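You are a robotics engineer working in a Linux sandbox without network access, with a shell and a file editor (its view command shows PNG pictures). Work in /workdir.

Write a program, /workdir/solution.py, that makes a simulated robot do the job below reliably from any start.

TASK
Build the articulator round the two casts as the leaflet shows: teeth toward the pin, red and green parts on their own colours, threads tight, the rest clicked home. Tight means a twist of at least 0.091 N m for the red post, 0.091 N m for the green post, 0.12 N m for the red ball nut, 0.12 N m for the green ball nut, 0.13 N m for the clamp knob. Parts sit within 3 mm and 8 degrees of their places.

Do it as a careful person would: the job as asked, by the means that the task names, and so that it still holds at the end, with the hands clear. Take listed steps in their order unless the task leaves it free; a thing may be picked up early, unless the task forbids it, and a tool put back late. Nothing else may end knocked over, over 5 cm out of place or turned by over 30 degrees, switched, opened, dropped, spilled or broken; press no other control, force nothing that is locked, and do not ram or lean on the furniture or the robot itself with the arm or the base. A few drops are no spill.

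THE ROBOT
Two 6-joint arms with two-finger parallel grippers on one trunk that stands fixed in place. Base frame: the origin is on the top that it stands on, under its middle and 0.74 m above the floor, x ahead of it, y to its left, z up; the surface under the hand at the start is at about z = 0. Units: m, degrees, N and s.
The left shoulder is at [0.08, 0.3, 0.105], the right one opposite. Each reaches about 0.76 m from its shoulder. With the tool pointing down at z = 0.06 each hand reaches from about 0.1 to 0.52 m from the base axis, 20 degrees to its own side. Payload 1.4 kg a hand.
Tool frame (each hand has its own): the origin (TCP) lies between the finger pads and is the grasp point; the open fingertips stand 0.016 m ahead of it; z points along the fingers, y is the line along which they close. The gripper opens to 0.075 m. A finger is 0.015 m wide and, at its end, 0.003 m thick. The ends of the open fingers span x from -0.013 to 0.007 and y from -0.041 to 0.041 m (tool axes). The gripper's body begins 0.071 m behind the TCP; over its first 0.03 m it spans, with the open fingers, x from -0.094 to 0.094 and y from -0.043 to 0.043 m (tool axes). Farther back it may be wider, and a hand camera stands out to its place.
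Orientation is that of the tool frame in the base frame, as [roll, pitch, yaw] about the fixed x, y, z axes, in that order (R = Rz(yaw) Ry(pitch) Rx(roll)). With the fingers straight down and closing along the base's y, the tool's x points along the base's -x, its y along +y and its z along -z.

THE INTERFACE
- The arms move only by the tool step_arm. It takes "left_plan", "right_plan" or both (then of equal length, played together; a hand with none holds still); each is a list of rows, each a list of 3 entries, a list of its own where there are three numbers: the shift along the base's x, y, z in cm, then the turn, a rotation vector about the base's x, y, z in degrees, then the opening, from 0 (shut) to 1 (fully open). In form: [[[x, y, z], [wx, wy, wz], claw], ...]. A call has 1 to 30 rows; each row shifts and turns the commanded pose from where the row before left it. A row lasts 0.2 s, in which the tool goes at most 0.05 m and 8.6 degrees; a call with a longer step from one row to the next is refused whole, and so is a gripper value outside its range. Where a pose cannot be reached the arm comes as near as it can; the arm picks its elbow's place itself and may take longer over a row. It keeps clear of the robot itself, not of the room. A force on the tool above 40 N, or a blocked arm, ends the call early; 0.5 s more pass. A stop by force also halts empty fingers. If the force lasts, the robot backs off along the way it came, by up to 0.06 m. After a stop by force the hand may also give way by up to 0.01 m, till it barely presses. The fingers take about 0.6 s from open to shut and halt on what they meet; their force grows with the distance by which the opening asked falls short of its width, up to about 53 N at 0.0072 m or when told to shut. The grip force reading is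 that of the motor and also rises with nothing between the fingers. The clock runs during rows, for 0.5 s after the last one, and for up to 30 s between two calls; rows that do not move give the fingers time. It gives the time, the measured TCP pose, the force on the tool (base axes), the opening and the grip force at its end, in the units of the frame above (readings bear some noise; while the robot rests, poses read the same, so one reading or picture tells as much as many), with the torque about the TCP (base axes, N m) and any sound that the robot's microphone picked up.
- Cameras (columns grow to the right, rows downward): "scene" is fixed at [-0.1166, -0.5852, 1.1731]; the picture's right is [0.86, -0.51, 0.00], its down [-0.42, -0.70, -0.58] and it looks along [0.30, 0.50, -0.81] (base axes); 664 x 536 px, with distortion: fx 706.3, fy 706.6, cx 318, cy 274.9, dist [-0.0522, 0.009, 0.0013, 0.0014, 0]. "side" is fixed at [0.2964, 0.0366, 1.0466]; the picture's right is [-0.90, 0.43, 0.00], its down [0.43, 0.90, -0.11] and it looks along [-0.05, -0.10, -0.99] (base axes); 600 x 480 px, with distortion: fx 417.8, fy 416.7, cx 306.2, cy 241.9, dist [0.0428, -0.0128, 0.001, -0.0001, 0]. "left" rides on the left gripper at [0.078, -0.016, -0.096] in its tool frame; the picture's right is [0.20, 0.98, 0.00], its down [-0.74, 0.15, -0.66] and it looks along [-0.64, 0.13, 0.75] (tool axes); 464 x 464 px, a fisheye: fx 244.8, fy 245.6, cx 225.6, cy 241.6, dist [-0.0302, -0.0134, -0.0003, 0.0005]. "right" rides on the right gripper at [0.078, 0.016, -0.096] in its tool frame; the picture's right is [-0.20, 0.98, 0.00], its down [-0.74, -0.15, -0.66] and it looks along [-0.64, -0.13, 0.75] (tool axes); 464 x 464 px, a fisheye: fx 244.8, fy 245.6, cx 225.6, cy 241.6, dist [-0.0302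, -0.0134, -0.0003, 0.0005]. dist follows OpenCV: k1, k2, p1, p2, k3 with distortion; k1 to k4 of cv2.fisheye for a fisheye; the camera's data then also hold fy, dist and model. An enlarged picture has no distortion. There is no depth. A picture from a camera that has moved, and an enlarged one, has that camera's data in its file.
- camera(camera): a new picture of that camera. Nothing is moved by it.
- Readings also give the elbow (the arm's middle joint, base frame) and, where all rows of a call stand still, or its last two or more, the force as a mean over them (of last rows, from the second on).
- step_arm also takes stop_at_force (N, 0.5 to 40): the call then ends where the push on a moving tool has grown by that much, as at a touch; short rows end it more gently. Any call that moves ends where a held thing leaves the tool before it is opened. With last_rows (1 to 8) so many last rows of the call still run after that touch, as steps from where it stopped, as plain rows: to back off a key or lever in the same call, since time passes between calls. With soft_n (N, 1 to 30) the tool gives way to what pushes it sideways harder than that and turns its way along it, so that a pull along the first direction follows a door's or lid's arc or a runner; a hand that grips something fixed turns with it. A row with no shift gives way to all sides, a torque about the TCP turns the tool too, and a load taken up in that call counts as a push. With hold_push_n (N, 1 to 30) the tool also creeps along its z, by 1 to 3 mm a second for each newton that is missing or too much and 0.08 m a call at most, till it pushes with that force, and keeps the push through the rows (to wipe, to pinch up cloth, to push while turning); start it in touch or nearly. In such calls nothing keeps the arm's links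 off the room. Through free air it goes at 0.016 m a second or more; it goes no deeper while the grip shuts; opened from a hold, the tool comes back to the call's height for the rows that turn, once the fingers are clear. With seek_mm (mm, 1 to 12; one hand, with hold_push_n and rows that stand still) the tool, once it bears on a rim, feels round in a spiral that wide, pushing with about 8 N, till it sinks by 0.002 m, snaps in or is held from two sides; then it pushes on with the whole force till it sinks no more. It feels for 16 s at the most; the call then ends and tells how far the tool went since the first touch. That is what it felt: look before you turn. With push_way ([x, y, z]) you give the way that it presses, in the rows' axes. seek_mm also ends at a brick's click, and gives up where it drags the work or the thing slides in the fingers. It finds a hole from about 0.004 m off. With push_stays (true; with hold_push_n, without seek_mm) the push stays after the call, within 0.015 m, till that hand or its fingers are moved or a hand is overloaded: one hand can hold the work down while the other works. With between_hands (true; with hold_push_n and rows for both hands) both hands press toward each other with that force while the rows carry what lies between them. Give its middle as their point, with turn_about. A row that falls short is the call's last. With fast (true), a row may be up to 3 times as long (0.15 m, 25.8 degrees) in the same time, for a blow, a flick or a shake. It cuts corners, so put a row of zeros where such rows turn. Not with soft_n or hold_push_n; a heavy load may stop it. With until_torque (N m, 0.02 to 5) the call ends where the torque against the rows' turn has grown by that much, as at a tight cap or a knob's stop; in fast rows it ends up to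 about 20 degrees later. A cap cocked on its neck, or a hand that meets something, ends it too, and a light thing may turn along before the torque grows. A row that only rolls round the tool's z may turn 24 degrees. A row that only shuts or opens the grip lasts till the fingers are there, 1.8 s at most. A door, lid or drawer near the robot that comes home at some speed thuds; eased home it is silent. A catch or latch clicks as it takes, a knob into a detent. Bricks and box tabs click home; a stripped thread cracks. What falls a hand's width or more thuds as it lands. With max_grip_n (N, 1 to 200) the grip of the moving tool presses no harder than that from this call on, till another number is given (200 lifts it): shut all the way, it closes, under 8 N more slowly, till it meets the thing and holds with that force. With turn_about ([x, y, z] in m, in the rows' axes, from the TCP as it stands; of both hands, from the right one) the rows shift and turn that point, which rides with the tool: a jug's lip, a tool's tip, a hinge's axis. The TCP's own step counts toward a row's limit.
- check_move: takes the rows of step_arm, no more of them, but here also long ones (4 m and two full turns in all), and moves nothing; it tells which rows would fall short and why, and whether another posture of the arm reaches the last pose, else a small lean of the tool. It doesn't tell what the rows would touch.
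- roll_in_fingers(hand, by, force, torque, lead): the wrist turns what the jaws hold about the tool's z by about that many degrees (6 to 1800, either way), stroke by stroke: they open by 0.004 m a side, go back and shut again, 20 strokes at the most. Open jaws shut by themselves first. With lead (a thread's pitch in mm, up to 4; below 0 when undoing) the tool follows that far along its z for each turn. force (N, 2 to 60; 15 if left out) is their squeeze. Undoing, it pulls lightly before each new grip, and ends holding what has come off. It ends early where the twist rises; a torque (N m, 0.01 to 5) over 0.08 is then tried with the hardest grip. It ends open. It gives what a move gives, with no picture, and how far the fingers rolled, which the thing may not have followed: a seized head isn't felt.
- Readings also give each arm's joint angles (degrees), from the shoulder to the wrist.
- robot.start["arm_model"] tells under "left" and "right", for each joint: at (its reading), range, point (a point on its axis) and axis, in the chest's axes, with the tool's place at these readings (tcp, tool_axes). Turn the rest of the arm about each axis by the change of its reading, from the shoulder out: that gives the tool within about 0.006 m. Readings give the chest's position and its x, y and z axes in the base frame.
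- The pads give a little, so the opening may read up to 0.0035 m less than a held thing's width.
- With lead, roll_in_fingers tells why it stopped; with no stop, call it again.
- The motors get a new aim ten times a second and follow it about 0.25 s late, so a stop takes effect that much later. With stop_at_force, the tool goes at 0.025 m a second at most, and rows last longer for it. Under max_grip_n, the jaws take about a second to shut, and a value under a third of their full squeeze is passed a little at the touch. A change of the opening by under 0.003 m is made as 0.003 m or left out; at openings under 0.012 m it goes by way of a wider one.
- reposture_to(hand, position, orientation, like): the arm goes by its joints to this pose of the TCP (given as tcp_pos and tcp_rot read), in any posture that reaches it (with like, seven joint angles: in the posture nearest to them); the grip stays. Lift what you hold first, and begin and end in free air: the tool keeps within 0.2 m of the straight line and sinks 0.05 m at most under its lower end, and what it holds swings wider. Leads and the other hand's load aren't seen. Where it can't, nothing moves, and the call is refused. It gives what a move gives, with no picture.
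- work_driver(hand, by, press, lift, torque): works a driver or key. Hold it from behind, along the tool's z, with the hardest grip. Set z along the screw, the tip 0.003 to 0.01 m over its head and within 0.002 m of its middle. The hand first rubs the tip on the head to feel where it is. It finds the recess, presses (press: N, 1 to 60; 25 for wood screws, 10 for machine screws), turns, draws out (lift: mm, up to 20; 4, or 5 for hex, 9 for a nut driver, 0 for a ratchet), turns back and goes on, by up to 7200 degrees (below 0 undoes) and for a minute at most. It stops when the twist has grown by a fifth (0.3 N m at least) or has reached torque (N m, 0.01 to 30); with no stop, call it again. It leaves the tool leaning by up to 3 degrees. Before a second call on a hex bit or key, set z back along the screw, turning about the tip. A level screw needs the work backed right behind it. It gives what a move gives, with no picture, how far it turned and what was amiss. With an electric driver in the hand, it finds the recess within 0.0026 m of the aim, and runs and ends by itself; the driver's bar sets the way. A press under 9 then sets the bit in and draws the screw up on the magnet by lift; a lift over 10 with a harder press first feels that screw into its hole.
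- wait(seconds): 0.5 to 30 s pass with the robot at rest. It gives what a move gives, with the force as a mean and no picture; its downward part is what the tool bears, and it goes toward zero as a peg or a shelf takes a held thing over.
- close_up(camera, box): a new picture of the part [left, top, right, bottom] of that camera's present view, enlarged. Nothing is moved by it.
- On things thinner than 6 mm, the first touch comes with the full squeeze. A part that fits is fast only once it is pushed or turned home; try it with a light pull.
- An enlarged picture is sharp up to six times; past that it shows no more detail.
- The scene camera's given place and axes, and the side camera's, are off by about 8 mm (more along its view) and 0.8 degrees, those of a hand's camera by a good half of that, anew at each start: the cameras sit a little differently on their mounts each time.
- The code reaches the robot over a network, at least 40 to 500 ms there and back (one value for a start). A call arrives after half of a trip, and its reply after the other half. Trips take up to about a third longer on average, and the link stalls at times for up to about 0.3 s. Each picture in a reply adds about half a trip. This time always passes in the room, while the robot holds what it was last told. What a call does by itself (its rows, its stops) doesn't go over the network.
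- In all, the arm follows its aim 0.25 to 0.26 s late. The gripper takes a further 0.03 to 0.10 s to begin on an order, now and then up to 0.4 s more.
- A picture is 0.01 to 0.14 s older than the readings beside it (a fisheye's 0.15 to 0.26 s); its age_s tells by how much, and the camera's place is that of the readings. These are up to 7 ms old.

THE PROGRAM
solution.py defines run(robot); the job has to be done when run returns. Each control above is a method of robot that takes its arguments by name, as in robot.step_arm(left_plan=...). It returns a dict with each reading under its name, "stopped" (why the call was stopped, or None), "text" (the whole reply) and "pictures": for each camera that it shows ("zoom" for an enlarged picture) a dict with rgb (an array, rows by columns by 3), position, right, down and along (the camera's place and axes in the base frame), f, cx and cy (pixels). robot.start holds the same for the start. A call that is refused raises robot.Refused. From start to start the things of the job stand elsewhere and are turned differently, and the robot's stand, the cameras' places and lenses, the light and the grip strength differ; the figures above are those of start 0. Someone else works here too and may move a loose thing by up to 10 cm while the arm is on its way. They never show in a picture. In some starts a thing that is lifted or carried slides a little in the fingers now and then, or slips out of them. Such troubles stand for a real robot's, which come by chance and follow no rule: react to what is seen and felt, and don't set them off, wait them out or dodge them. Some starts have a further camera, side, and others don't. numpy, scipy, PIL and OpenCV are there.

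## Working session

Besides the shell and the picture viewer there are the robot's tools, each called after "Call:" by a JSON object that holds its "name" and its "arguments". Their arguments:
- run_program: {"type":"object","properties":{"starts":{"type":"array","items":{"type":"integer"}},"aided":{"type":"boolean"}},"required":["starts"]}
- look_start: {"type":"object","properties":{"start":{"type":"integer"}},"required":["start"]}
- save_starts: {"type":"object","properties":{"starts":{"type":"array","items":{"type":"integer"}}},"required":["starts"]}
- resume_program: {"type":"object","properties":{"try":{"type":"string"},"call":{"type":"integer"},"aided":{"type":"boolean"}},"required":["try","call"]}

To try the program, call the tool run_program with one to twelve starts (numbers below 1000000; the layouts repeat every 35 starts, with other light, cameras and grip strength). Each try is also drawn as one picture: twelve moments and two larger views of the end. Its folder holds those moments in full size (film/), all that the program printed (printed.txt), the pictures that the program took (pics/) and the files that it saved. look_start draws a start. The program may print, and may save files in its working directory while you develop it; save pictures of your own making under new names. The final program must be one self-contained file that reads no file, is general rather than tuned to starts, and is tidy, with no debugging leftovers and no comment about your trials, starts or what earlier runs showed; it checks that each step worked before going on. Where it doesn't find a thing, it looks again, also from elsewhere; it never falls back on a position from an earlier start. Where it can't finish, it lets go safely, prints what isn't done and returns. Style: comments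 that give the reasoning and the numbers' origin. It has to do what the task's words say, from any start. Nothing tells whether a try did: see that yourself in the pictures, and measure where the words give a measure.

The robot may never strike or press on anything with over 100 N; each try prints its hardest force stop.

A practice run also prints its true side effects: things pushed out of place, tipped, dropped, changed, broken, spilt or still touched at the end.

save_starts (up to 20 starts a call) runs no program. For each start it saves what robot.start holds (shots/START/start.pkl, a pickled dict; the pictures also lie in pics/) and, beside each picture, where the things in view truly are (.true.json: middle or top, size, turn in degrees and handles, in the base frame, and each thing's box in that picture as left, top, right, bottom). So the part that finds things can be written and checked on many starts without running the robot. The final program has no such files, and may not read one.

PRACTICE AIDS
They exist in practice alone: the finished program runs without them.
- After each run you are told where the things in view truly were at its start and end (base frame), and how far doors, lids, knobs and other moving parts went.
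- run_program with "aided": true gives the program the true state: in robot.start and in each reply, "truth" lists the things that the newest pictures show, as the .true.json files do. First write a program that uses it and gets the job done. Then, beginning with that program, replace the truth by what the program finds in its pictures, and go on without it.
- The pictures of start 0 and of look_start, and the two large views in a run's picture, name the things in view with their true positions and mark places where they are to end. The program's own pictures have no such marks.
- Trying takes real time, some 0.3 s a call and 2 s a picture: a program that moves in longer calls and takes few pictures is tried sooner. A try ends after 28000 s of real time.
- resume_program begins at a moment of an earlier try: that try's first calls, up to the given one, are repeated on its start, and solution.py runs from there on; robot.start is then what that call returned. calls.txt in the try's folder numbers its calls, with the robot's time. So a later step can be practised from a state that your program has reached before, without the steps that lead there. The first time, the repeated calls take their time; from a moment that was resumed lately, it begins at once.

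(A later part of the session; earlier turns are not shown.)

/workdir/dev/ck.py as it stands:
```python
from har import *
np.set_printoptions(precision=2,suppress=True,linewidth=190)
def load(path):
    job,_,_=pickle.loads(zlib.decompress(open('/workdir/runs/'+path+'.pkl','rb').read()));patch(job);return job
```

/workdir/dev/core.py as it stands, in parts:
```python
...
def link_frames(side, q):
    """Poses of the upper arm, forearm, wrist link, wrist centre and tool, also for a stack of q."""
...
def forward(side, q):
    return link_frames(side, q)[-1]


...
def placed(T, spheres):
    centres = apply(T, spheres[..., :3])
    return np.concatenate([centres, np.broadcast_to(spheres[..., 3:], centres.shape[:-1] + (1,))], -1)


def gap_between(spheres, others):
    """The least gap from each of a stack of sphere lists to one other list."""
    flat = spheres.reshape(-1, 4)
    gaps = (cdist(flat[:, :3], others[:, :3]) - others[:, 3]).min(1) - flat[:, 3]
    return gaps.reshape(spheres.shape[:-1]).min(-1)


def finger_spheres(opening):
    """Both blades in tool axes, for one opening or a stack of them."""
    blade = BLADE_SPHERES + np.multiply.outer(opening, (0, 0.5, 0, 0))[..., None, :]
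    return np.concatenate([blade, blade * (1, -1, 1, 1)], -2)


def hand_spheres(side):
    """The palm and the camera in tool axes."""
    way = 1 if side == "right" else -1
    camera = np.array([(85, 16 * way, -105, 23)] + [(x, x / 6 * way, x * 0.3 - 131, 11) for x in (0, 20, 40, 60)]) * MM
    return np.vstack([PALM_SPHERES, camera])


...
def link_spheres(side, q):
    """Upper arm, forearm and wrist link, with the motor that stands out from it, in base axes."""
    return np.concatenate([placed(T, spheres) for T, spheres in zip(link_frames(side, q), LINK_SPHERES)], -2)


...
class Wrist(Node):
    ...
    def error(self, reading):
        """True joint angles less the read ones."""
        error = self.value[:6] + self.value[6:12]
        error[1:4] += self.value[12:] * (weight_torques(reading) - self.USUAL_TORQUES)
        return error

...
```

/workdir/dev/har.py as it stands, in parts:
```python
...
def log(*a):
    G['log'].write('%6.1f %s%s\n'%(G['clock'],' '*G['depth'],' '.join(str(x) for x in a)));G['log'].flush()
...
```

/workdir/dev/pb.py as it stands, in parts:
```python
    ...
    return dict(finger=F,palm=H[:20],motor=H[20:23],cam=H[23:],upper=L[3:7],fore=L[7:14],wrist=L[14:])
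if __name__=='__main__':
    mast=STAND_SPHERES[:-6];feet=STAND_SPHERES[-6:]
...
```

View /workdir/tmp/m.png

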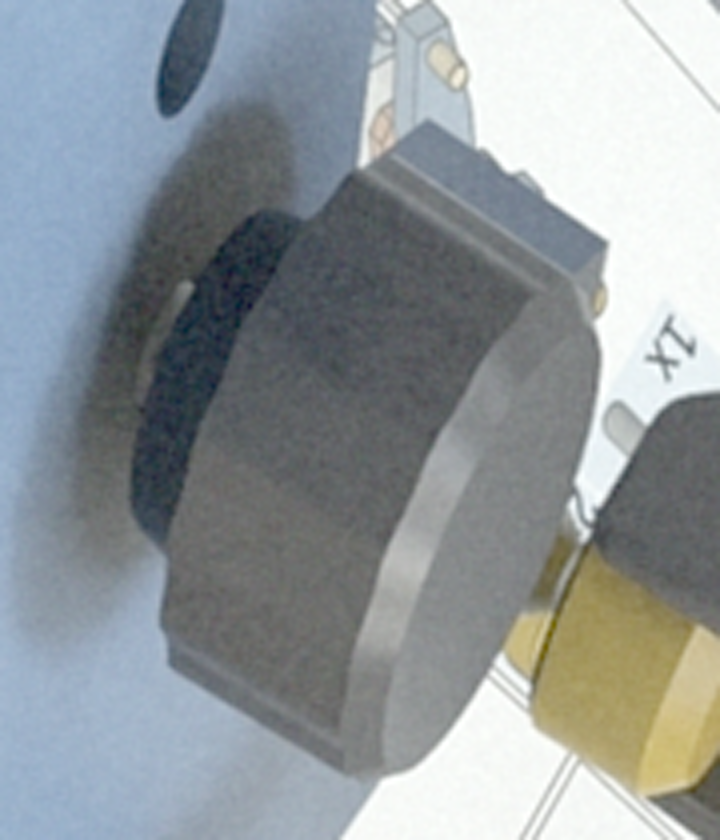

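```bash
cd /workdir/dev; cat > tw.py <<'EOF'
from ck import *
import re
for run in sys.argv[1:]:
    S=[];f=open('/workdir/runs/%s/sends.pkl'%run,'rb')
    while True:
        try: S.append(pickle.load(f))
        except EOFError: break
    t0=0
    for l in open('/workdir/runs/%s/log.txt'%run):
        w=l.split()
        if len(w)>2 and w[1]=='tighten' and w[2]!='=': print(run[4:],' '.join(w[2:]));t0=float(w[0])
        if len(w)>2 and w[1]=='stroke':
            t=float(w[0])
            if 'firm=1' in l:
                s=[x for x in S if t-13<x[0]<=t and 'follow' in x[2:4] and x[6][-1][5]>x[5][5]]
                print('   Mz',' '.join('%.2f'%x[10][2] for x in s),'| lead6',' '.join('%.1f'%((x[6][-1][5]-x[7][5])/DEG) for x in s),'| lead1',' '.join('%.1f'%((x[6][-1][0]-x[7][0])/DEG) for x in s),'| q6 %.0f'%(s[0][5][5]/DEG))
EOF
python3 tw.py 030_start0 030_start11 030_start13 030_start3; grep -h "TRUE.*\(nut\|post\)" ../runs/030_start{0,11,13}/log.txt | cut -c9-120
```

```text
start0 red post
   Mz 0.07 0.05 0.05 0.06 | lead6 0.7 0.6 0.3 0.9 | lead1 -0.4 -0.4 -0.4 -0.5 | q6 -95
   Mz 0.17 0.24 0.33 0.43 | lead6 0.5 1.3 1.7 2.6 | lead1 -0.4 -0.4 -0.6 -0.7 | q6 -95
   Mz 0.45 0.43 0.27 0.20 | lead6 2.3 2.1 1.7 1.6 | lead1 -0.3 -0.6 -0.6 -0.6 | q6 -95
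start0 green post
   Mz 0.05 0.08 0.07 0.07 | lead6 0.4 0.3 0.8 0.8 | lead1 -0.6 -0.6 -0.7 -0.7 | q6 -93
   Mz 0.16 0.18 0.30 0.41 | lead6 1.0 1.4 2.0 2.6 | lead1 -0.6 -0.6 -0.7 -0.7 | q6 -93
   Mz 0.55 0.35 0.25 0.35 | lead6 2.8 2.3 1.8 2.3 | lead1 -0.5 -0.7 -0.6 -0.7 | q6 -93
start0 red ball nut
   Mz 0.11 0.06 0.09 0.09 | lead6 0.8 0.7 1.0 1.0 | lead1 -0.2 -0.4 -0.5 -0.4 | q6 -92
   Mz 0.09 0.09 0.18 0.19 | lead6 0.9 1.8 1.7 2.1 | lead1 -0.1 -0.1 -0.2 -0.2 | q6 -92
   Mz 0.26 0.20 0.29 0.33 | lead6 1.9 2.0 2.3 3.1 | lead1 0.1 -0.1 -0.2 -0.3 | q6 -92
   Mz 0.31 0.37 0.40 0.45 | lead6 2.7 2.8 3.2 3.4 | lead1 -0.0 -0.3 -0.4 -0.4 | q6 -92
start0 green ball nut
   Mz 0.06 0.04 0.06 0.08 | lead6 1.5 1.1 1.3 1.3 | lead1 -0.0 -0.1 -0.2 -0.1 | q6 -95
start0 green ball nut
   Mz 0.12 0.08 0.06 0.15 | lead6 1.2 1.5 1.3 2.0 | lead1 -0.0 -0.2 -0.3 -0.3 | q6 -96
   Mz 0.04 0.11 0.08 0.09 | lead6 1.2 1.4 1.7 1.7 | lead1 0.2 -0.0 -0.1 -0.0 | q6 -95
   Mz 0.07 0.12 0.08 0.06 | lead6 1.3 1.6 1.8 1.7 | lead1 0.5 -0.0 0.0 0.1 | q6 -95
   Mz 0.09 0.17 0.26 0.28 | lead6 1.4 2.8 2.5 3.4 | lead1 0.4 0.0 -0.2 -0.2 | q6 -95
   Mz 0.26 0.41 0.45 0.48 | lead6 2.9 3.8 4.0 4.2 | lead1 0.6 0.0 -0.1 -0.1 | q6 -95
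   Mz 0.49 0.32 0.41 0.42 | lead6 4.0 3.4 3.8 4.0 | lead1 0.5 -0.1 0.1 0.0 | q6 -95
start0 clamp knob
   Mz 0.08 0.09 0.08 0.08 | lead6 0.6 0.9 1.2 1.2 | lead1 -0.5 -0.5 -0.4 -0.5 | q6 -95
   Mz 0.07 0.06 0.16 0.19 | lead6 1.4 1.5 1.5 1.6 | lead1 -0.2 -0.3 -0.4 -0.4 | q6 -95
   Mz 0.26 0.27 0.25 0.07 | lead6 1.6 1.4 1.4 1.1 | lead1 -0.4 -0.6 -0.6 -0.5 | q6 -94
   Mz 0.22 0.16 0.24 0.08 | lead6 1.7 1.3 1.2 1.1 | lead1 -0.4 -0.5 -0.6 -0.5 | q6 -95
start11 red post
   Mz 0.11 0.09 0.15 0.12 | lead6 1.0 1.0 1.1 1.1 | lead1 -0.2 -0.3 -0.4 -0.4 | q6 -94
   Mz 0.20 0.27 0.26 0.20 | lead6 1.6 2.1 2.4 2.1 | lead1 -0.2 -0.4 -0.4 -0.4 | q6 -95
   Mz 0.15 0.44 0.31 0.20 | lead6 1.6 3.2 2.9 1.8 | lead1 -0.1 -0.4 -0.5 -0.5 | q6 -95
   Mz 0.15 0.40 0.27 0.25 | lead6 1.5 3.0 2.6 2.5 | lead1 -0.2 -0.4 -0.4 -0.5 | q6 -94
start11 green post
   Mz 0.12 0.13 0.14 0.13 | lead6 1.0 1.1 1.3 1.6 | lead1 -0.2 -0.4 -0.4 -0.5 | q6 -91
   Mz 0.18 0.27 0.41 0.45 | lead6 1.2 2.4 2.9 3.4 | lead1 -0.2 -0.4 -0.5 -0.4 | q6 -91
   Mz 0.38 0.19 0.42 0.44 | lead6 2.6 1.9 3.2 3.4 | lead1 -0.3 -0.5 -0.6 -0.6 | q6 -91
start11 red ball nut
   Mz 0.11 0.11 0.11 0.13 | lead6 1.2 1.5 1.7 1.4 | lead1 -0.5 -0.6 -0.5 -0.5 | q6 -98
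   Mz 0.10 0.15 0.24 0.23 | lead6 1.8 1.9 2.7 3.0 | lead1 0.1 -0.4 -0.3 0.4 | q6 -98
   Mz 0.28 0.28 0.23 0.27 | lead6 2.3 2.8 2.6 2.8 | lead1 -0.1 -0.6 -0.5 -0.3 | q6 -98
   Mz 0.33 0.34 0.28 0.24 | lead6 2.7 3.1 2.5 2.8 | lead1 -0.0 -0.4 -0.4 0.0 | q6 -98
start11 green ball nut
   Mz 0.14 0.08 0.11 0.13 | lead6 1.6 1.5 2.0 2.0 | lead1 -0.2 -0.2 -0.3 -0.2 | q6 -91
   Mz 0.16 0.18 0.29 0.33 | lead6 2.8 2.9 3.4 3.8 | lead1 -0.1 -0.1 -0.2 -0.1 | q6 -92
   Mz 0.22 0.29 0.36 0.41 | lead6 3.3 3.8 4.2 4.3 | lead1 0.1 -0.0 -0.2 -0.1 | q6 -92
start13 red post
   Mz 0.10 0.11 0.11 0.09 | lead6 0.8 1.2 1.1 1.3 | lead1 -0.1 -0.1 -0.3 -0.3 | q6 -91
   Mz 0.12 0.24 0.27 0.44 | lead6 1.4 2.0 2.5 3.4 | lead1 0.5 0.1 -0.0 -0.1 | q6 -92
   Mz 0.42 0.17 0.36 0.44 | lead6 2.9 2.1 3.2 3.5 | lead1 0.4 -0.1 -0.2 -0.2 | q6 -92
start13 green post
   Mz 0.10 0.08 0.02 0.07 | lead6 0.9 1.3 1.2 1.2 | lead1 0.3 -0.2 -0.3 -0.3 | q6 -94
   Mz 0.14 0.21 0.44 0.41 | lead6 1.6 1.3 2.9 2.9 | lead1 0.5 -0.1 -0.3 -0.4 | q6 -94
   Mz 0.34 0.20 0.37 0.37 | lead6 2.1 1.2 2.8 2.5 | lead1 0.0 -0.0 -0.2 -0.4 | q6 -94
start13 red ball nut
   Mz 0.12 0.09 0.09 0.11 | lead6 0.9 0.7 1.2 0.9 | lead1 -1.0 -1.1 -1.0 -1.1 | q6 -92
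   Mz 0.10 0.10 0.14 0.14 | lead6 0.7 0.8 1.5 1.4 | lead1 -0.3 -0.8 -0.8 -0.8 | q6 -92
   Mz 0.24 0.31 0.33 0.30 | lead6 1.3 2.5 2.4 2.5 | lead1 -0.3 -0.6 -0.8 -0.7 | q6 -92
   Mz 0.30 0.27 0.35 0.35 | lead6 2.1 2.3 2.7 3.1 | lead1 -0.3 -0.7 -0.9 -0.7 | q6 -92
start3 red post
   Mz 0.08 0.10 0.09 0.09 | lead6 0.7 0.9 0.8 0.8 | lead1 -0.2 -0.4 -0.4 -0.5 | q6 -92
   Mz 0.15 0.25 0.42 0.51 | lead6 0.7 1.3 2.4 3.3 | lead1 -0.2 -0.3 -0.5 -0.6 | q6 -91
   Mz 0.38 0.41 0.31 0.23 | lead6 1.8 2.3 2.2 1.8 | lead1 -0.3 -0.6 -0.6 -0.6 | q6 -92
RUE red post rel [-50.0 56.0 60.0] yaw -118 tilt 0 z [20.0 99.0] frame [300.0 130.0] -90.0
RUE red post rel [-49.3 57.0 56.0] yaw -119 tilt 0 z [16.0 95.0] frame [293.0 143.0] -99.0
RUE green post rel [51.0 56.7 60.0] yaw 20 tilt 0 z [20.0 99.0] frame [293.0 143.0] -99.0
RUE green post rel [49.5 55.6 56.0] yaw 21 tilt 0 z [16.0 95.0] frame [296.0 145.0] -102.0
RUE red ball nut rel [-50.7 55.8 104.0] yaw -43 tilt 0 z [92.0 117.0] frame [296.0 145.0] -102.0
RUE red ball nut rel [-49.8 56.0 98.0] yaw -109 tilt 0 z [86.0 111.0] frame [296.0 146.0] -102.0
RUE green ball nut rel [50.5 55.8 104.0] yaw -55 tilt 0 z [92.0 117.0] frame [296.0 146.0] -102.0
RUE green ball nut rel [50.3 56.4 98.0] yaw -85 tilt 0 z [86.0 111.0] frame [292.0 144.0] -107.0
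RUE red post rel [-49.9 55.6 60.0] yaw 13 tilt 0 z [20.0 99.0] frame [310.0 -80.0] -84.0
RUE red post rel [-49.9 55.6 56.0] yaw 14 tilt 0 z [16.0 95.0] frame [309.0 -79.0] -85.0
RUE green post rel [49.6 56.9 60.0] yaw 15 tilt 0 z [20.0 99.0] frame [309.0 -79.0] -85.0
RUE green post rel [50.7 56.0 56.0] yaw 14 tilt 0 z [16.0 95.0] frame [310.0 -79.0] -84.0
RUE red ball nut rel [-49.9 55.6 104.0] yaw -134 tilt 0 z [92.0 117.0] frame [310.0 -79.0] -84.0
RUE red ball nut rel [-49.9 55.6 98.0] yaw -142 tilt 0 z [86.0 111.0] frame [310.0 -79.0] -84.0
RUE green ball nut rel [50.7 56.0 104.0] yaw 12 tilt 0 z [92.0 117.0] frame [310.0 -79.0] -84.0
RUE green ball nut rel [50.7 56.0 98.0] yaw -2 tilt 0 z [86.0 111.0] frame [310.0 -79.0] -84.0
RUE red post rel [-49.3 56.5 60.0] yaw 29 tilt 0 z [20.0 99.0] frame [330.0 238.0] -93.0
RUE red post rel [-50.4 56.6 56.0] yaw 29 tilt 0 z [16.0 95.0] frame [330.0 238.0] -94.0
RUE green post rel [48.8 56.6 60.0] yaw 18 tilt 0 z [20.0 99.0] frame [330.0 238.0] -94.0
RUE green post rel [49.9 55.6 56.0] yaw 18 tilt 0 z [16.0 95.0] frame [331.0 238.0] -94.0
RUE red ball nut rel [-50.4 55.6 104.0] yaw -166 tilt 0 z [92.0 117.0] frame [331.0 238.0] -94.0
RUE red ball nut rel [-50.4 55.6 98.0] yaw 156 tilt 0 z [86.0 111.0] frame [331.0 238.0] -94.0
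```

```bash
cd /workdir/dev; cat > gp.py <<'EOF'
from ck import *
def sends(run):
    S=[];f=open('/workdir/runs/%s/sends.pkl'%run,'rb')
    while True:
        try: S.append(pickle.load(f))
        except EOFError: return S
def parts(side,q,w=.03):
    T=forward(side,q);L=link_spheres(side,q);H=placed(T,hand_spheres(side))
    return dict(fing=placed(T,finger_spheres(w)),palm=H[:len(PALM_SPHERES)],cam=H[len(PALM_SPHERES):],upper=L[:7],fore=L[7:14],wr=L[14:])
def report(side,q,qo):
    o='left' if side=='right' else 'right';A=parts(side,q);B={'o_'+k:v for k,v in parts(o,qo).items()}
    n=len(STAND_SPHERES)-6;B.update(mast=STAND_SPHERES[:n],foot=STAND_SPHERES[n:],plate=PLATE_SPHERES,own_up=A['upper'],own_fore=A['fore'][:3])
    r=[(gap_between(a[None],b)[0],k,l) for k,a in A.items() for l,b in B.items() if not(k=='upper' and l in('foot','plate','own_up','own_fore')) and not(k=='fore' and l[:3]=='own') and not (k=='wr' and l=='own_fore')]
    return ' '.join('%s-%s %.0f'%(k,l,g/MM) for g,k,l in sorted(r)[:4])
if __name__=='__main__':
  for run,ck,ts in(('030_start13','04',[829.1]),('030_start20','08',[379.3,399.4,404.8,411.3]),('030_start0','04',[979.4]),('030_start0','09',[2379.7,2387.2]),('030_start8','09',[462.4])):
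    J=load(run+'/ck_'+ck);S=sends(run);W={a.side:a.wrist for a in J.bench.arms}
    for t in ts:
        last={}
        for x in S:
            if x[0]<=t+.05: last[x[1]]=x;s=x[1]
        o='left' if s=='right' else 'right';rd={k:v[7] for k,v in last.items()};tq={k:v+W[k].error(v) for k,v in rd.items()}
        print(run[4:],t,s,(tq[s]/DEG).round(),(tq[o]/DEG).round(),'\n   true',report(s,tq[s],tq[o]),'\n   read',report(s,rd[s],rd[o]))
        if t==379.3:
            for q in last[s][6][::3]: print('      ',report(s,q+W[s].error(q),tq[o]))
  for l in(-25,0,10,20):
    q=np.array([95,l,69-l,80,0,0])*DEG;print(l,forward('left',q)[:3,3],link_frames('left',q)[1][:3,3])
EOF
python3 gp.py; ls ../runs/030_start20/film
```

```text
start13 829.1 left [-67. -42. 153.  47. -39. -56.] [-95. -25.  95.  80.  -0.   0.] 
   true cam-plate 33 palm-own_up 38 palm-foot 47 cam-own_up 48 
   read cam-plate 34 cam-own_up 48 palm-own_up 50 cam-foot 51
start20 379.3 right [102.  47.  53.  77.  -6. -62.] [ 95. -25.  95.  80.  -0.   0.] 
   true fore-mast 23 wr-o_upper 39 fore-o_upper 41 fing-plate 57 
   read fore-mast 21 wr-o_upper 45 fore-o_upper 46 upper-mast 62
       fing-mast 97 wr-o_upper 98 palm-mast 99 cam-own_up 104
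       wr-o_upper 62 wr-o_fore 77 fore-o_fore 97 fing-mast 100
       wr-o_fore 29 wr-o_upper 41 palm-o_upper 66 fing-o_upper 68
       fing-o_upper 28 palm-o_fore 30 fing-o_fore 34 palm-o_upper 36
       fing-o_upper 38 fing-o_fore 43 palm-mast 58 palm-o_fore 61
       palm-mast 34 fing-mast 37 fing-o_fore 43 fing-o_upper 75
       palm-o_upper 34 fing-o_upper 35 palm-o_fore 39 palm-mast 43
       wr-o_upper 32 fore-mast 37 palm-o_upper 47 fore-o_fore 47
       fore-mast 22 wr-o_upper 41 fore-o_upper 41 fing-plate 57
start20 399.4 right [ 94.  29.  79.  70.  -2. -64.] [ 95. -25.  95.  80.  -0.   0.] 
   true wr-o_upper 9 fore-o_upper 32 fore-o_fore 41 fing-mast 41 
   read wr-o_upper 4 fore-o_upper 31 fore-o_fore 38 fing-mast 48
start20 404.8 left [ 95. -25.  93.  81.   0.   0.] [ 94.  29.  80.  68.  -2. -65.] 
   true upper-o_wr 10 upper-o_fore 34 fore-o_fore 44 upper-o_palm 66 
   read upper-o_wr 6 upper-o_fore 33 fore-o_fore 42 upper-o_palm 60
start20 411.3 right [ 94.  28.  81.  67.  -2. -64.] [ 95. -25.  94.  80.   0.   0.] 
   true wr-o_upper 10 fore-o_upper 36 fing-mast 42 palm-mast 45 
   read wr-o_upper 7 fore-o_upper 35 fore-o_fore 44 fing-mast 47
start0 979.4 left [-77.  -5. 133.  39. -44. -72.] [-95. -25.  94.  80.  -0.  -0.] 
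   true cam-mast 21 wr-mast 98 palm-mast 105 fing-mast 119 
   read cam-mast 3 wr-mast 94 palm-mast 97 fing-mast 107
start0 2379.7 left [-76.  41.  68.  69.   2. -68.] [-94. -25.  94.  80.   0.   0.] 
   true fore-o_upper 53 fing-plate 54 wr-o_upper 54 fore-o_fore 76 
   read wr-o_upper 19 fore-o_upper 29 fing-plate 31 fore-o_fore 53
start0 2387.2 left [-76.  44.  59.  85.   2. -68.] [-94. -25.  94.  80.   0.   0.] 
   true fore-o_upper 45 wr-o_upper 54 fore-o_fore 66 palm-o_upper 81 
   read fore-o_upper 18 wr-o_upper 20 fore-o_fore 41 palm-o_upper 55
start8 462.4 left [-79.  43.  57.  77.  -6. -57.] [-95. -25.  94.  80.   0.  -0.] 
   true wr-o_upper 20 fore-o_upper 22 fore-o_fore 39 palm-o_upper 52 
   read wr-o_upper 11 fore-o_upper 17 fore-o_fore 35 palm-o_upper 45
-25 [0.04 0.5  0.26] [0.07 0.21 0.34]
0 [0.03 0.61 0.28] [0.06 0.32 0.37]
10 [0.03 0.66 0.28] [0.05 0.37 0.36]
20 [0.02 0.7  0.27] [0.05 0.41 0.35]
00_0s.png
01_24s.png
02_46s.png
03_69s.png
04_92s.png
05_123s.png
06_155s.png
07_193s.png
08_240s.png
09_295s.png
10_355s.png
11_420s.png
```

```bash
cd /workdir; wc -l src/*; cat src/00_head.py src/10_geom.py src/20_kin.py src/22_hand.py
```

```text
    21 src/00_head.py
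    71 src/10_geom.py
    85 src/20_kin.py
    66 src/22_hand.py
   165 src/30_shape.py
   156 src/32_parts.py
   172 src/36_belief.py
   100 src/38_kit.py
   313 src/40_view.py
    59 src/44_camera.py
   205 src/50_arm.py
   119 src/60_find.py
   107 src/62_room.py
   205 src/64_bench.py
   268 src/66_plan.py
   160 src/70_hands.py
   208 src/74_fit.py
   179 src/80_job.py
  2659 total
"""Builds the dental articulator of the leaflet with two soft arms."""
import contextlib
import itertools
import math
from collections import namedtuple

import cv2
import numpy as np
from scipy import ndimage
from scipy.spatial import ConvexHull
from scipy.spatial.distance import cdist
from scipy.spatial.transform import Rotation

MM = 0.001
DEG = math.pi / 180
X, Y, Z = np.eye(3)


class Setback(Exception):
    """A step did not work out, and is to be tried again from a new look."""


# ======================================================================================
# Poses. A pose is a 4 x 4 matrix; lengths are metres and angles radians.
# ======================================================================================

def unit(v):
    v = np.asarray(v, float)
    return v / np.maximum(np.linalg.norm(v, axis=-1, keepdims=True), 1e-12)


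def rot(vector):
    """Rotation matrix of a rotation vector, or a stack of them."""
    vector = np.array(vector, float)
    if vector.ndim == 1:
        return cv2.Rodrigues(vector)[0]
    return Rotation.from_rotvec(vector.reshape(-1, 3)).as_matrix().reshape(vector.shape + (3,))


def rotvec(matrix):
    return Rotation.from_matrix(matrix[:3, :3]).as_rotvec()


def pose(place=(0, 0, 0), rotation=np.eye(3)):
    T = np.zeros(np.broadcast_shapes(np.shape(place)[:-1], np.shape(rotation)[:-2]) + (4, 4))
    T[..., :3, :3], T[..., :3, 3], T[..., 3, 3] = rotation, place, 1
    return T


def inv(T):
    return pose(-T[:3, :3].T @ T[:3, 3], T[:3, :3].T)


def apply(T, points):
    """The points as placed by T; a stack of poses gives a stack of point lists."""
    return np.asarray(points, float) @ np.swapaxes(T[..., :3, :3], -1, -2) + (
        T[:3, 3] if T.ndim == 2 else T[..., None, :3, 3])


def shifted(T, shift):
    return pose(T[..., :3, 3] + shift, T[..., :3, :3])


def nudged(T, step):
    """T shifted by step[:3] and turned about its own origin by step[3:], both in outer axes."""
    return pose(T[:3, 3] + step[:3], rot(step[3:]) @ T[:3, :3])


def difference(A, B):
    """The step that nudges B onto A."""
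    return np.r_[A[:3, 3] - B[:3, 3], rotvec(A[:3, :3] @ B[:3, :3].T)]


def angle_between(a, b):
    return math.atan2(np.linalg.norm(np.cross(a, b)), np.dot(a, b))


def swing(a, b):
    """The smallest rotation that takes direction a to direction b."""
    axis = np.cross(a, b)
    if np.linalg.norm(axis) < 1e-9:
        axis = np.cross(a, X if abs(a[0]) < 0.9 else Y)
    return rot(unit(axis) * angle_between(a, b))


def yaw_of(T):
    return math.atan2(T[1, 0], T[0, 0])


def wrapped(angle):
    return (angle + math.pi) % (2 * math.pi) - math.pi


# ======================================================================================
# Arm geometry, worked out from the joint axes in robot.start["arm_model"]. The left arm is the
# mirror image of the right one, so its joints 1, 5 and 6 are counted the other way round here.
# ======================================================================================

SIDES = ("left", "right")
ARM_BASE = {"left": np.array([0.06, 0.3, 0.105]), "right": np.array([0.06, -0.3, 0.105])}
SHOULDER_OUT, UPPER_ARM, FOREARM, WRIST = 0.02, 0.264, 0.25224, 0.074
FOREARM_KINK = 13.76 * DEG
TCP_FROM_WRIST = np.array([0.044, 0.0, 0.1663])        # the fingers stand beside the roll axis
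JOINT_LOW = np.array([-148, -88, 2, -88, -88, -118]) * DEG
JOINT_HIGH = np.array([148, 118, 175, 88, 88, 118]) * DEG
TOOL_DOWN = np.diag([-1.0, 1.0, -1.0])


def link_frames(side, q):
    """Poses of the upper arm, forearm, wrist link, wrist centre and tool, also for a stack of q."""
    q1, q2, q3, q4, q5, q6 = np.moveaxis(q, -1, 0)[..., None]
    turn = rot(Z * q1)
    place = ARM_BASE[side] + SHOULDER_OUT * turn[..., 0]
    frames = []
    for lean, length in ((q2, UPPER_ARM), (q2 + q3 - FOREARM_KINK, FOREARM), (q2 + q3 + q4, WRIST)):
        axes = turn @ rot(Y * lean)
        frames.append(pose(place, axes))
        place = place + axes[..., 2] * length
    axes = axes @ rot(X * q5)
    frames.append(pose(place, axes))
    axes = axes @ rot(Z * q6)
    return frames + [pose(place + axes @ TCP_FROM_WRIST, axes)]


def forward(side, q):
    return link_frames(side, q)[-1]


def jacobian(side, q):
    """Shift and turn of the TCP for a turn of each joint."""
    upper, fore, wrist, centre, tool = link_frames(side, q)
    points = np.array([ARM_BASE[side]] + [T[:3, 3] for T in (upper, fore, wrist, centre, centre)])
    axes = np.array([Z, upper[:3, 1], upper[:3, 1], upper[:3, 1], centre[:3, 0], centre[:3, 2]])
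    return np.vstack([np.cross(axes, tool[:3, 3] - points).T, axes.T])


def inverse(side, T):
    """Joint angles (elbow up) for one tool pose or a stack of them; NaN beyond the arm's length."""
    R = T[..., :3, :3]
    w = T[..., :3, 3] - R @ TCP_FROM_WRIST - ARM_BASE[side]
    q1 = np.arctan2(w[..., 1], w[..., 0])
    c, s = np.cos(q1)[..., None], np.sin(q1)[..., None]
    out, across = c * R[..., 0, :] + s * R[..., 1, :], c * R[..., 1, :] - s * R[..., 0, :]
    lean = np.arctan2(out[..., 2], R[..., 2, 2]) % (2 * math.pi)
    r = np.hypot(w[..., 0], w[..., 1]) - SHOULDER_OUT - WRIST * np.sin(lean)
    h = w[..., 2] - WRIST * np.cos(lean)
    with np.errstate(invalid="ignore"):
        bend = np.arccos((r * r + h * h - UPPER_ARM ** 2 - FOREARM ** 2) / (2 * UPPER_ARM * FOREARM))
    q2 = np.arctan2(r, h) - np.arctan2(FOREARM * np.sin(bend), UPPER_ARM + FOREARM * np.cos(bend))
    q3 = bend + FOREARM_KINK
    return np.stack([q1, q2, q3, lean - q2 - q3, -np.arcsin(np.clip(across[..., 2], -1, 1)),
                     np.arctan2(across[..., 0], across[..., 1])], -1)


def joint_room(q):
    """How far the tightest joint is from its end; negative for a pose out of reach."""
    return np.nan_to_num(np.minimum(q - JOINT_LOW, JOINT_HIGH - q).min(-1), nan=-1.0)


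def inverse_leaning(side, T):
    """As inverse(), but the tool leans outward where the wrist cannot bend so far, as happens high up."""
    for _ in range(5):
        q = inverse(side, T)
        excess = np.nan_to_num(np.maximum(q[..., 3:4] - 82 * DEG, 0), nan=10 * DEG)
        axis = np.cross(unit((T[..., :3, 3] - ARM_BASE[side]) * (1, 1, 0)), Z)
        T = pose(T[..., :3, 3], rot(axis * 0.7 * excess) @ T[..., :3, :3])
    return inverse(side, T)


def weight_torques(q):
    """What the arm's weight asks of joints 2 to 4 (N m). The masses (1.4, 1.0 and 1.45 kg) are guesses
    from the links' sizes; only their ratios matter."""
    upper, fore, hand = np.sin([q[1], q[1] + q[2] - FOREARM_KINK, q[1] + q[2] + q[3]])
    fourth = 1.45 * 0.09 * hand
    third = fourth + (0.13 + 1.45 * FOREARM) * fore
    return 9.81 * np.array([third + (1.4 * 0.13 + 2.45 * UPPER_ARM) * upper, third, fourth])



# The robot's bulk, as spheres (x, y, z, radius), measured in the fixed cameras' pictures. The big ones
# have a few millimetres to spare, since a degree of error moves them more than it does the fingertips.

# Sections of a finger in mm: tool z, its inner and outer face from the gripping plane, and its heel in x.
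FINGER_SECTIONS = np.array([(16, 0, 2.75, -4.5), (2.5, 0, 5.15, -16.8), (-11.3, 0.85, 7.65, -29.3),
                            (-39, 2.5, 19.2, -54.6), (-53, 3.4, 25, -95)])
FINGER_FRONT = 6.5
TIP = np.array([0.001, 0.0, 0.016])                     # the middle between the fingertips, in tool axes


def blade_spheres():
    spheres = []
    for z in (14.6, 12, 8.5, 4, -2, -9, -17, -26, -36, -47):
        inner, outer, heel = (np.interp(-z, -FINGER_SECTIONS[:, 0], FINGER_SECTIONS[:, k]) for k in (1, 2, 3))
        radius = (outer - inner) / 2
        spheres += [(x, inner + radius, z, radius) for x in np.linspace(heel + radius, FINGER_FRONT - radius, 4)]
    return np.array(spheres + [(x, 14, -60, 14) for x in (-83, -63, -43, -23, -3)]) * MM


BLADE_SPHERES = blade_spheres()
PALM_SPHERES = np.array([(x, y, -78, 16) for x in (-83, -63, -43, -23, -3) for y in (-34, -11, 11, 34)]
                        + [(-44, 0, z, 34) for z in (-105, -130, -166)]) * MM


def placed(T, spheres):
    centres = apply(T, spheres[..., :3])
    return np.concatenate([centres, np.broadcast_to(spheres[..., 3:], centres.shape[:-1] + (1,))], -1)


def gap_between(spheres, others):
    """The least gap from each of a stack of sphere lists to one other list."""
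    flat = spheres.reshape(-1, 4)
    gaps = (cdist(flat[:, :3], others[:, :3]) - others[:, 3]).min(1) - flat[:, 3]
    return gaps.reshape(spheres.shape[:-1]).min(-1)


def finger_spheres(opening):
    """Both blades in tool axes, for one opening or a stack of them."""
    blade = BLADE_SPHERES + np.multiply.outer(opening, (0, 0.5, 0, 0))[..., None, :]
    return np.concatenate([blade, blade * (1, -1, 1, 1)], -2)


def hand_spheres(side):
    """The palm and the camera in tool axes."""
    way = 1 if side == "right" else -1
    camera = np.array([(85, 16 * way, -105, 23)] + [(x, x / 6 * way, x * 0.3 - 131, 11) for x in (0, 20, 40, 60)]) * MM
    return np.vstack([PALM_SPHERES, camera])


LINK_SPHERES = [np.linspace((0, 0, 0, 0.04), (0, 0, UPPER_ARM, 0.047), 7),
                np.linspace((-0.058, 0, 0.014, 0.045), (0, 0, FOREARM, 0.04), 7),
                np.array([(0, 0, 0.037, 0.04), (-0.03, 0, WRIST, 0.042), (-0.058, 0, WRIST, 0.042)])]


def link_spheres(side, q):
    """Upper arm, forearm and wrist link, with the motor that stands out from it, in base axes."""
    return np.concatenate([placed(T, spheres) for T, spheres in zip(link_frames(side, q), LINK_SPHERES)], -2)


# The mast between the arms, and the arms' feet with their plates.
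STAND_SPHERES = np.array([(-0.33 * z, 0, z, 0.05 if z < 0.1 else 0.03) for z in np.arange(0.02, 0.9, 0.03)]
                         + [(0.06, y, z, 0.05) for y in (-0.3, 0.3) for z in (0.02, 0.06, 0.1)])
PLATE_SPHERES = np.array([(x, y + d, 0, 0.022) for x in (0.035, 0.06, 0.085) for y in (-0.3, 0.3)
                          for d in np.linspace(-0.085, 0.085, 7)])
```

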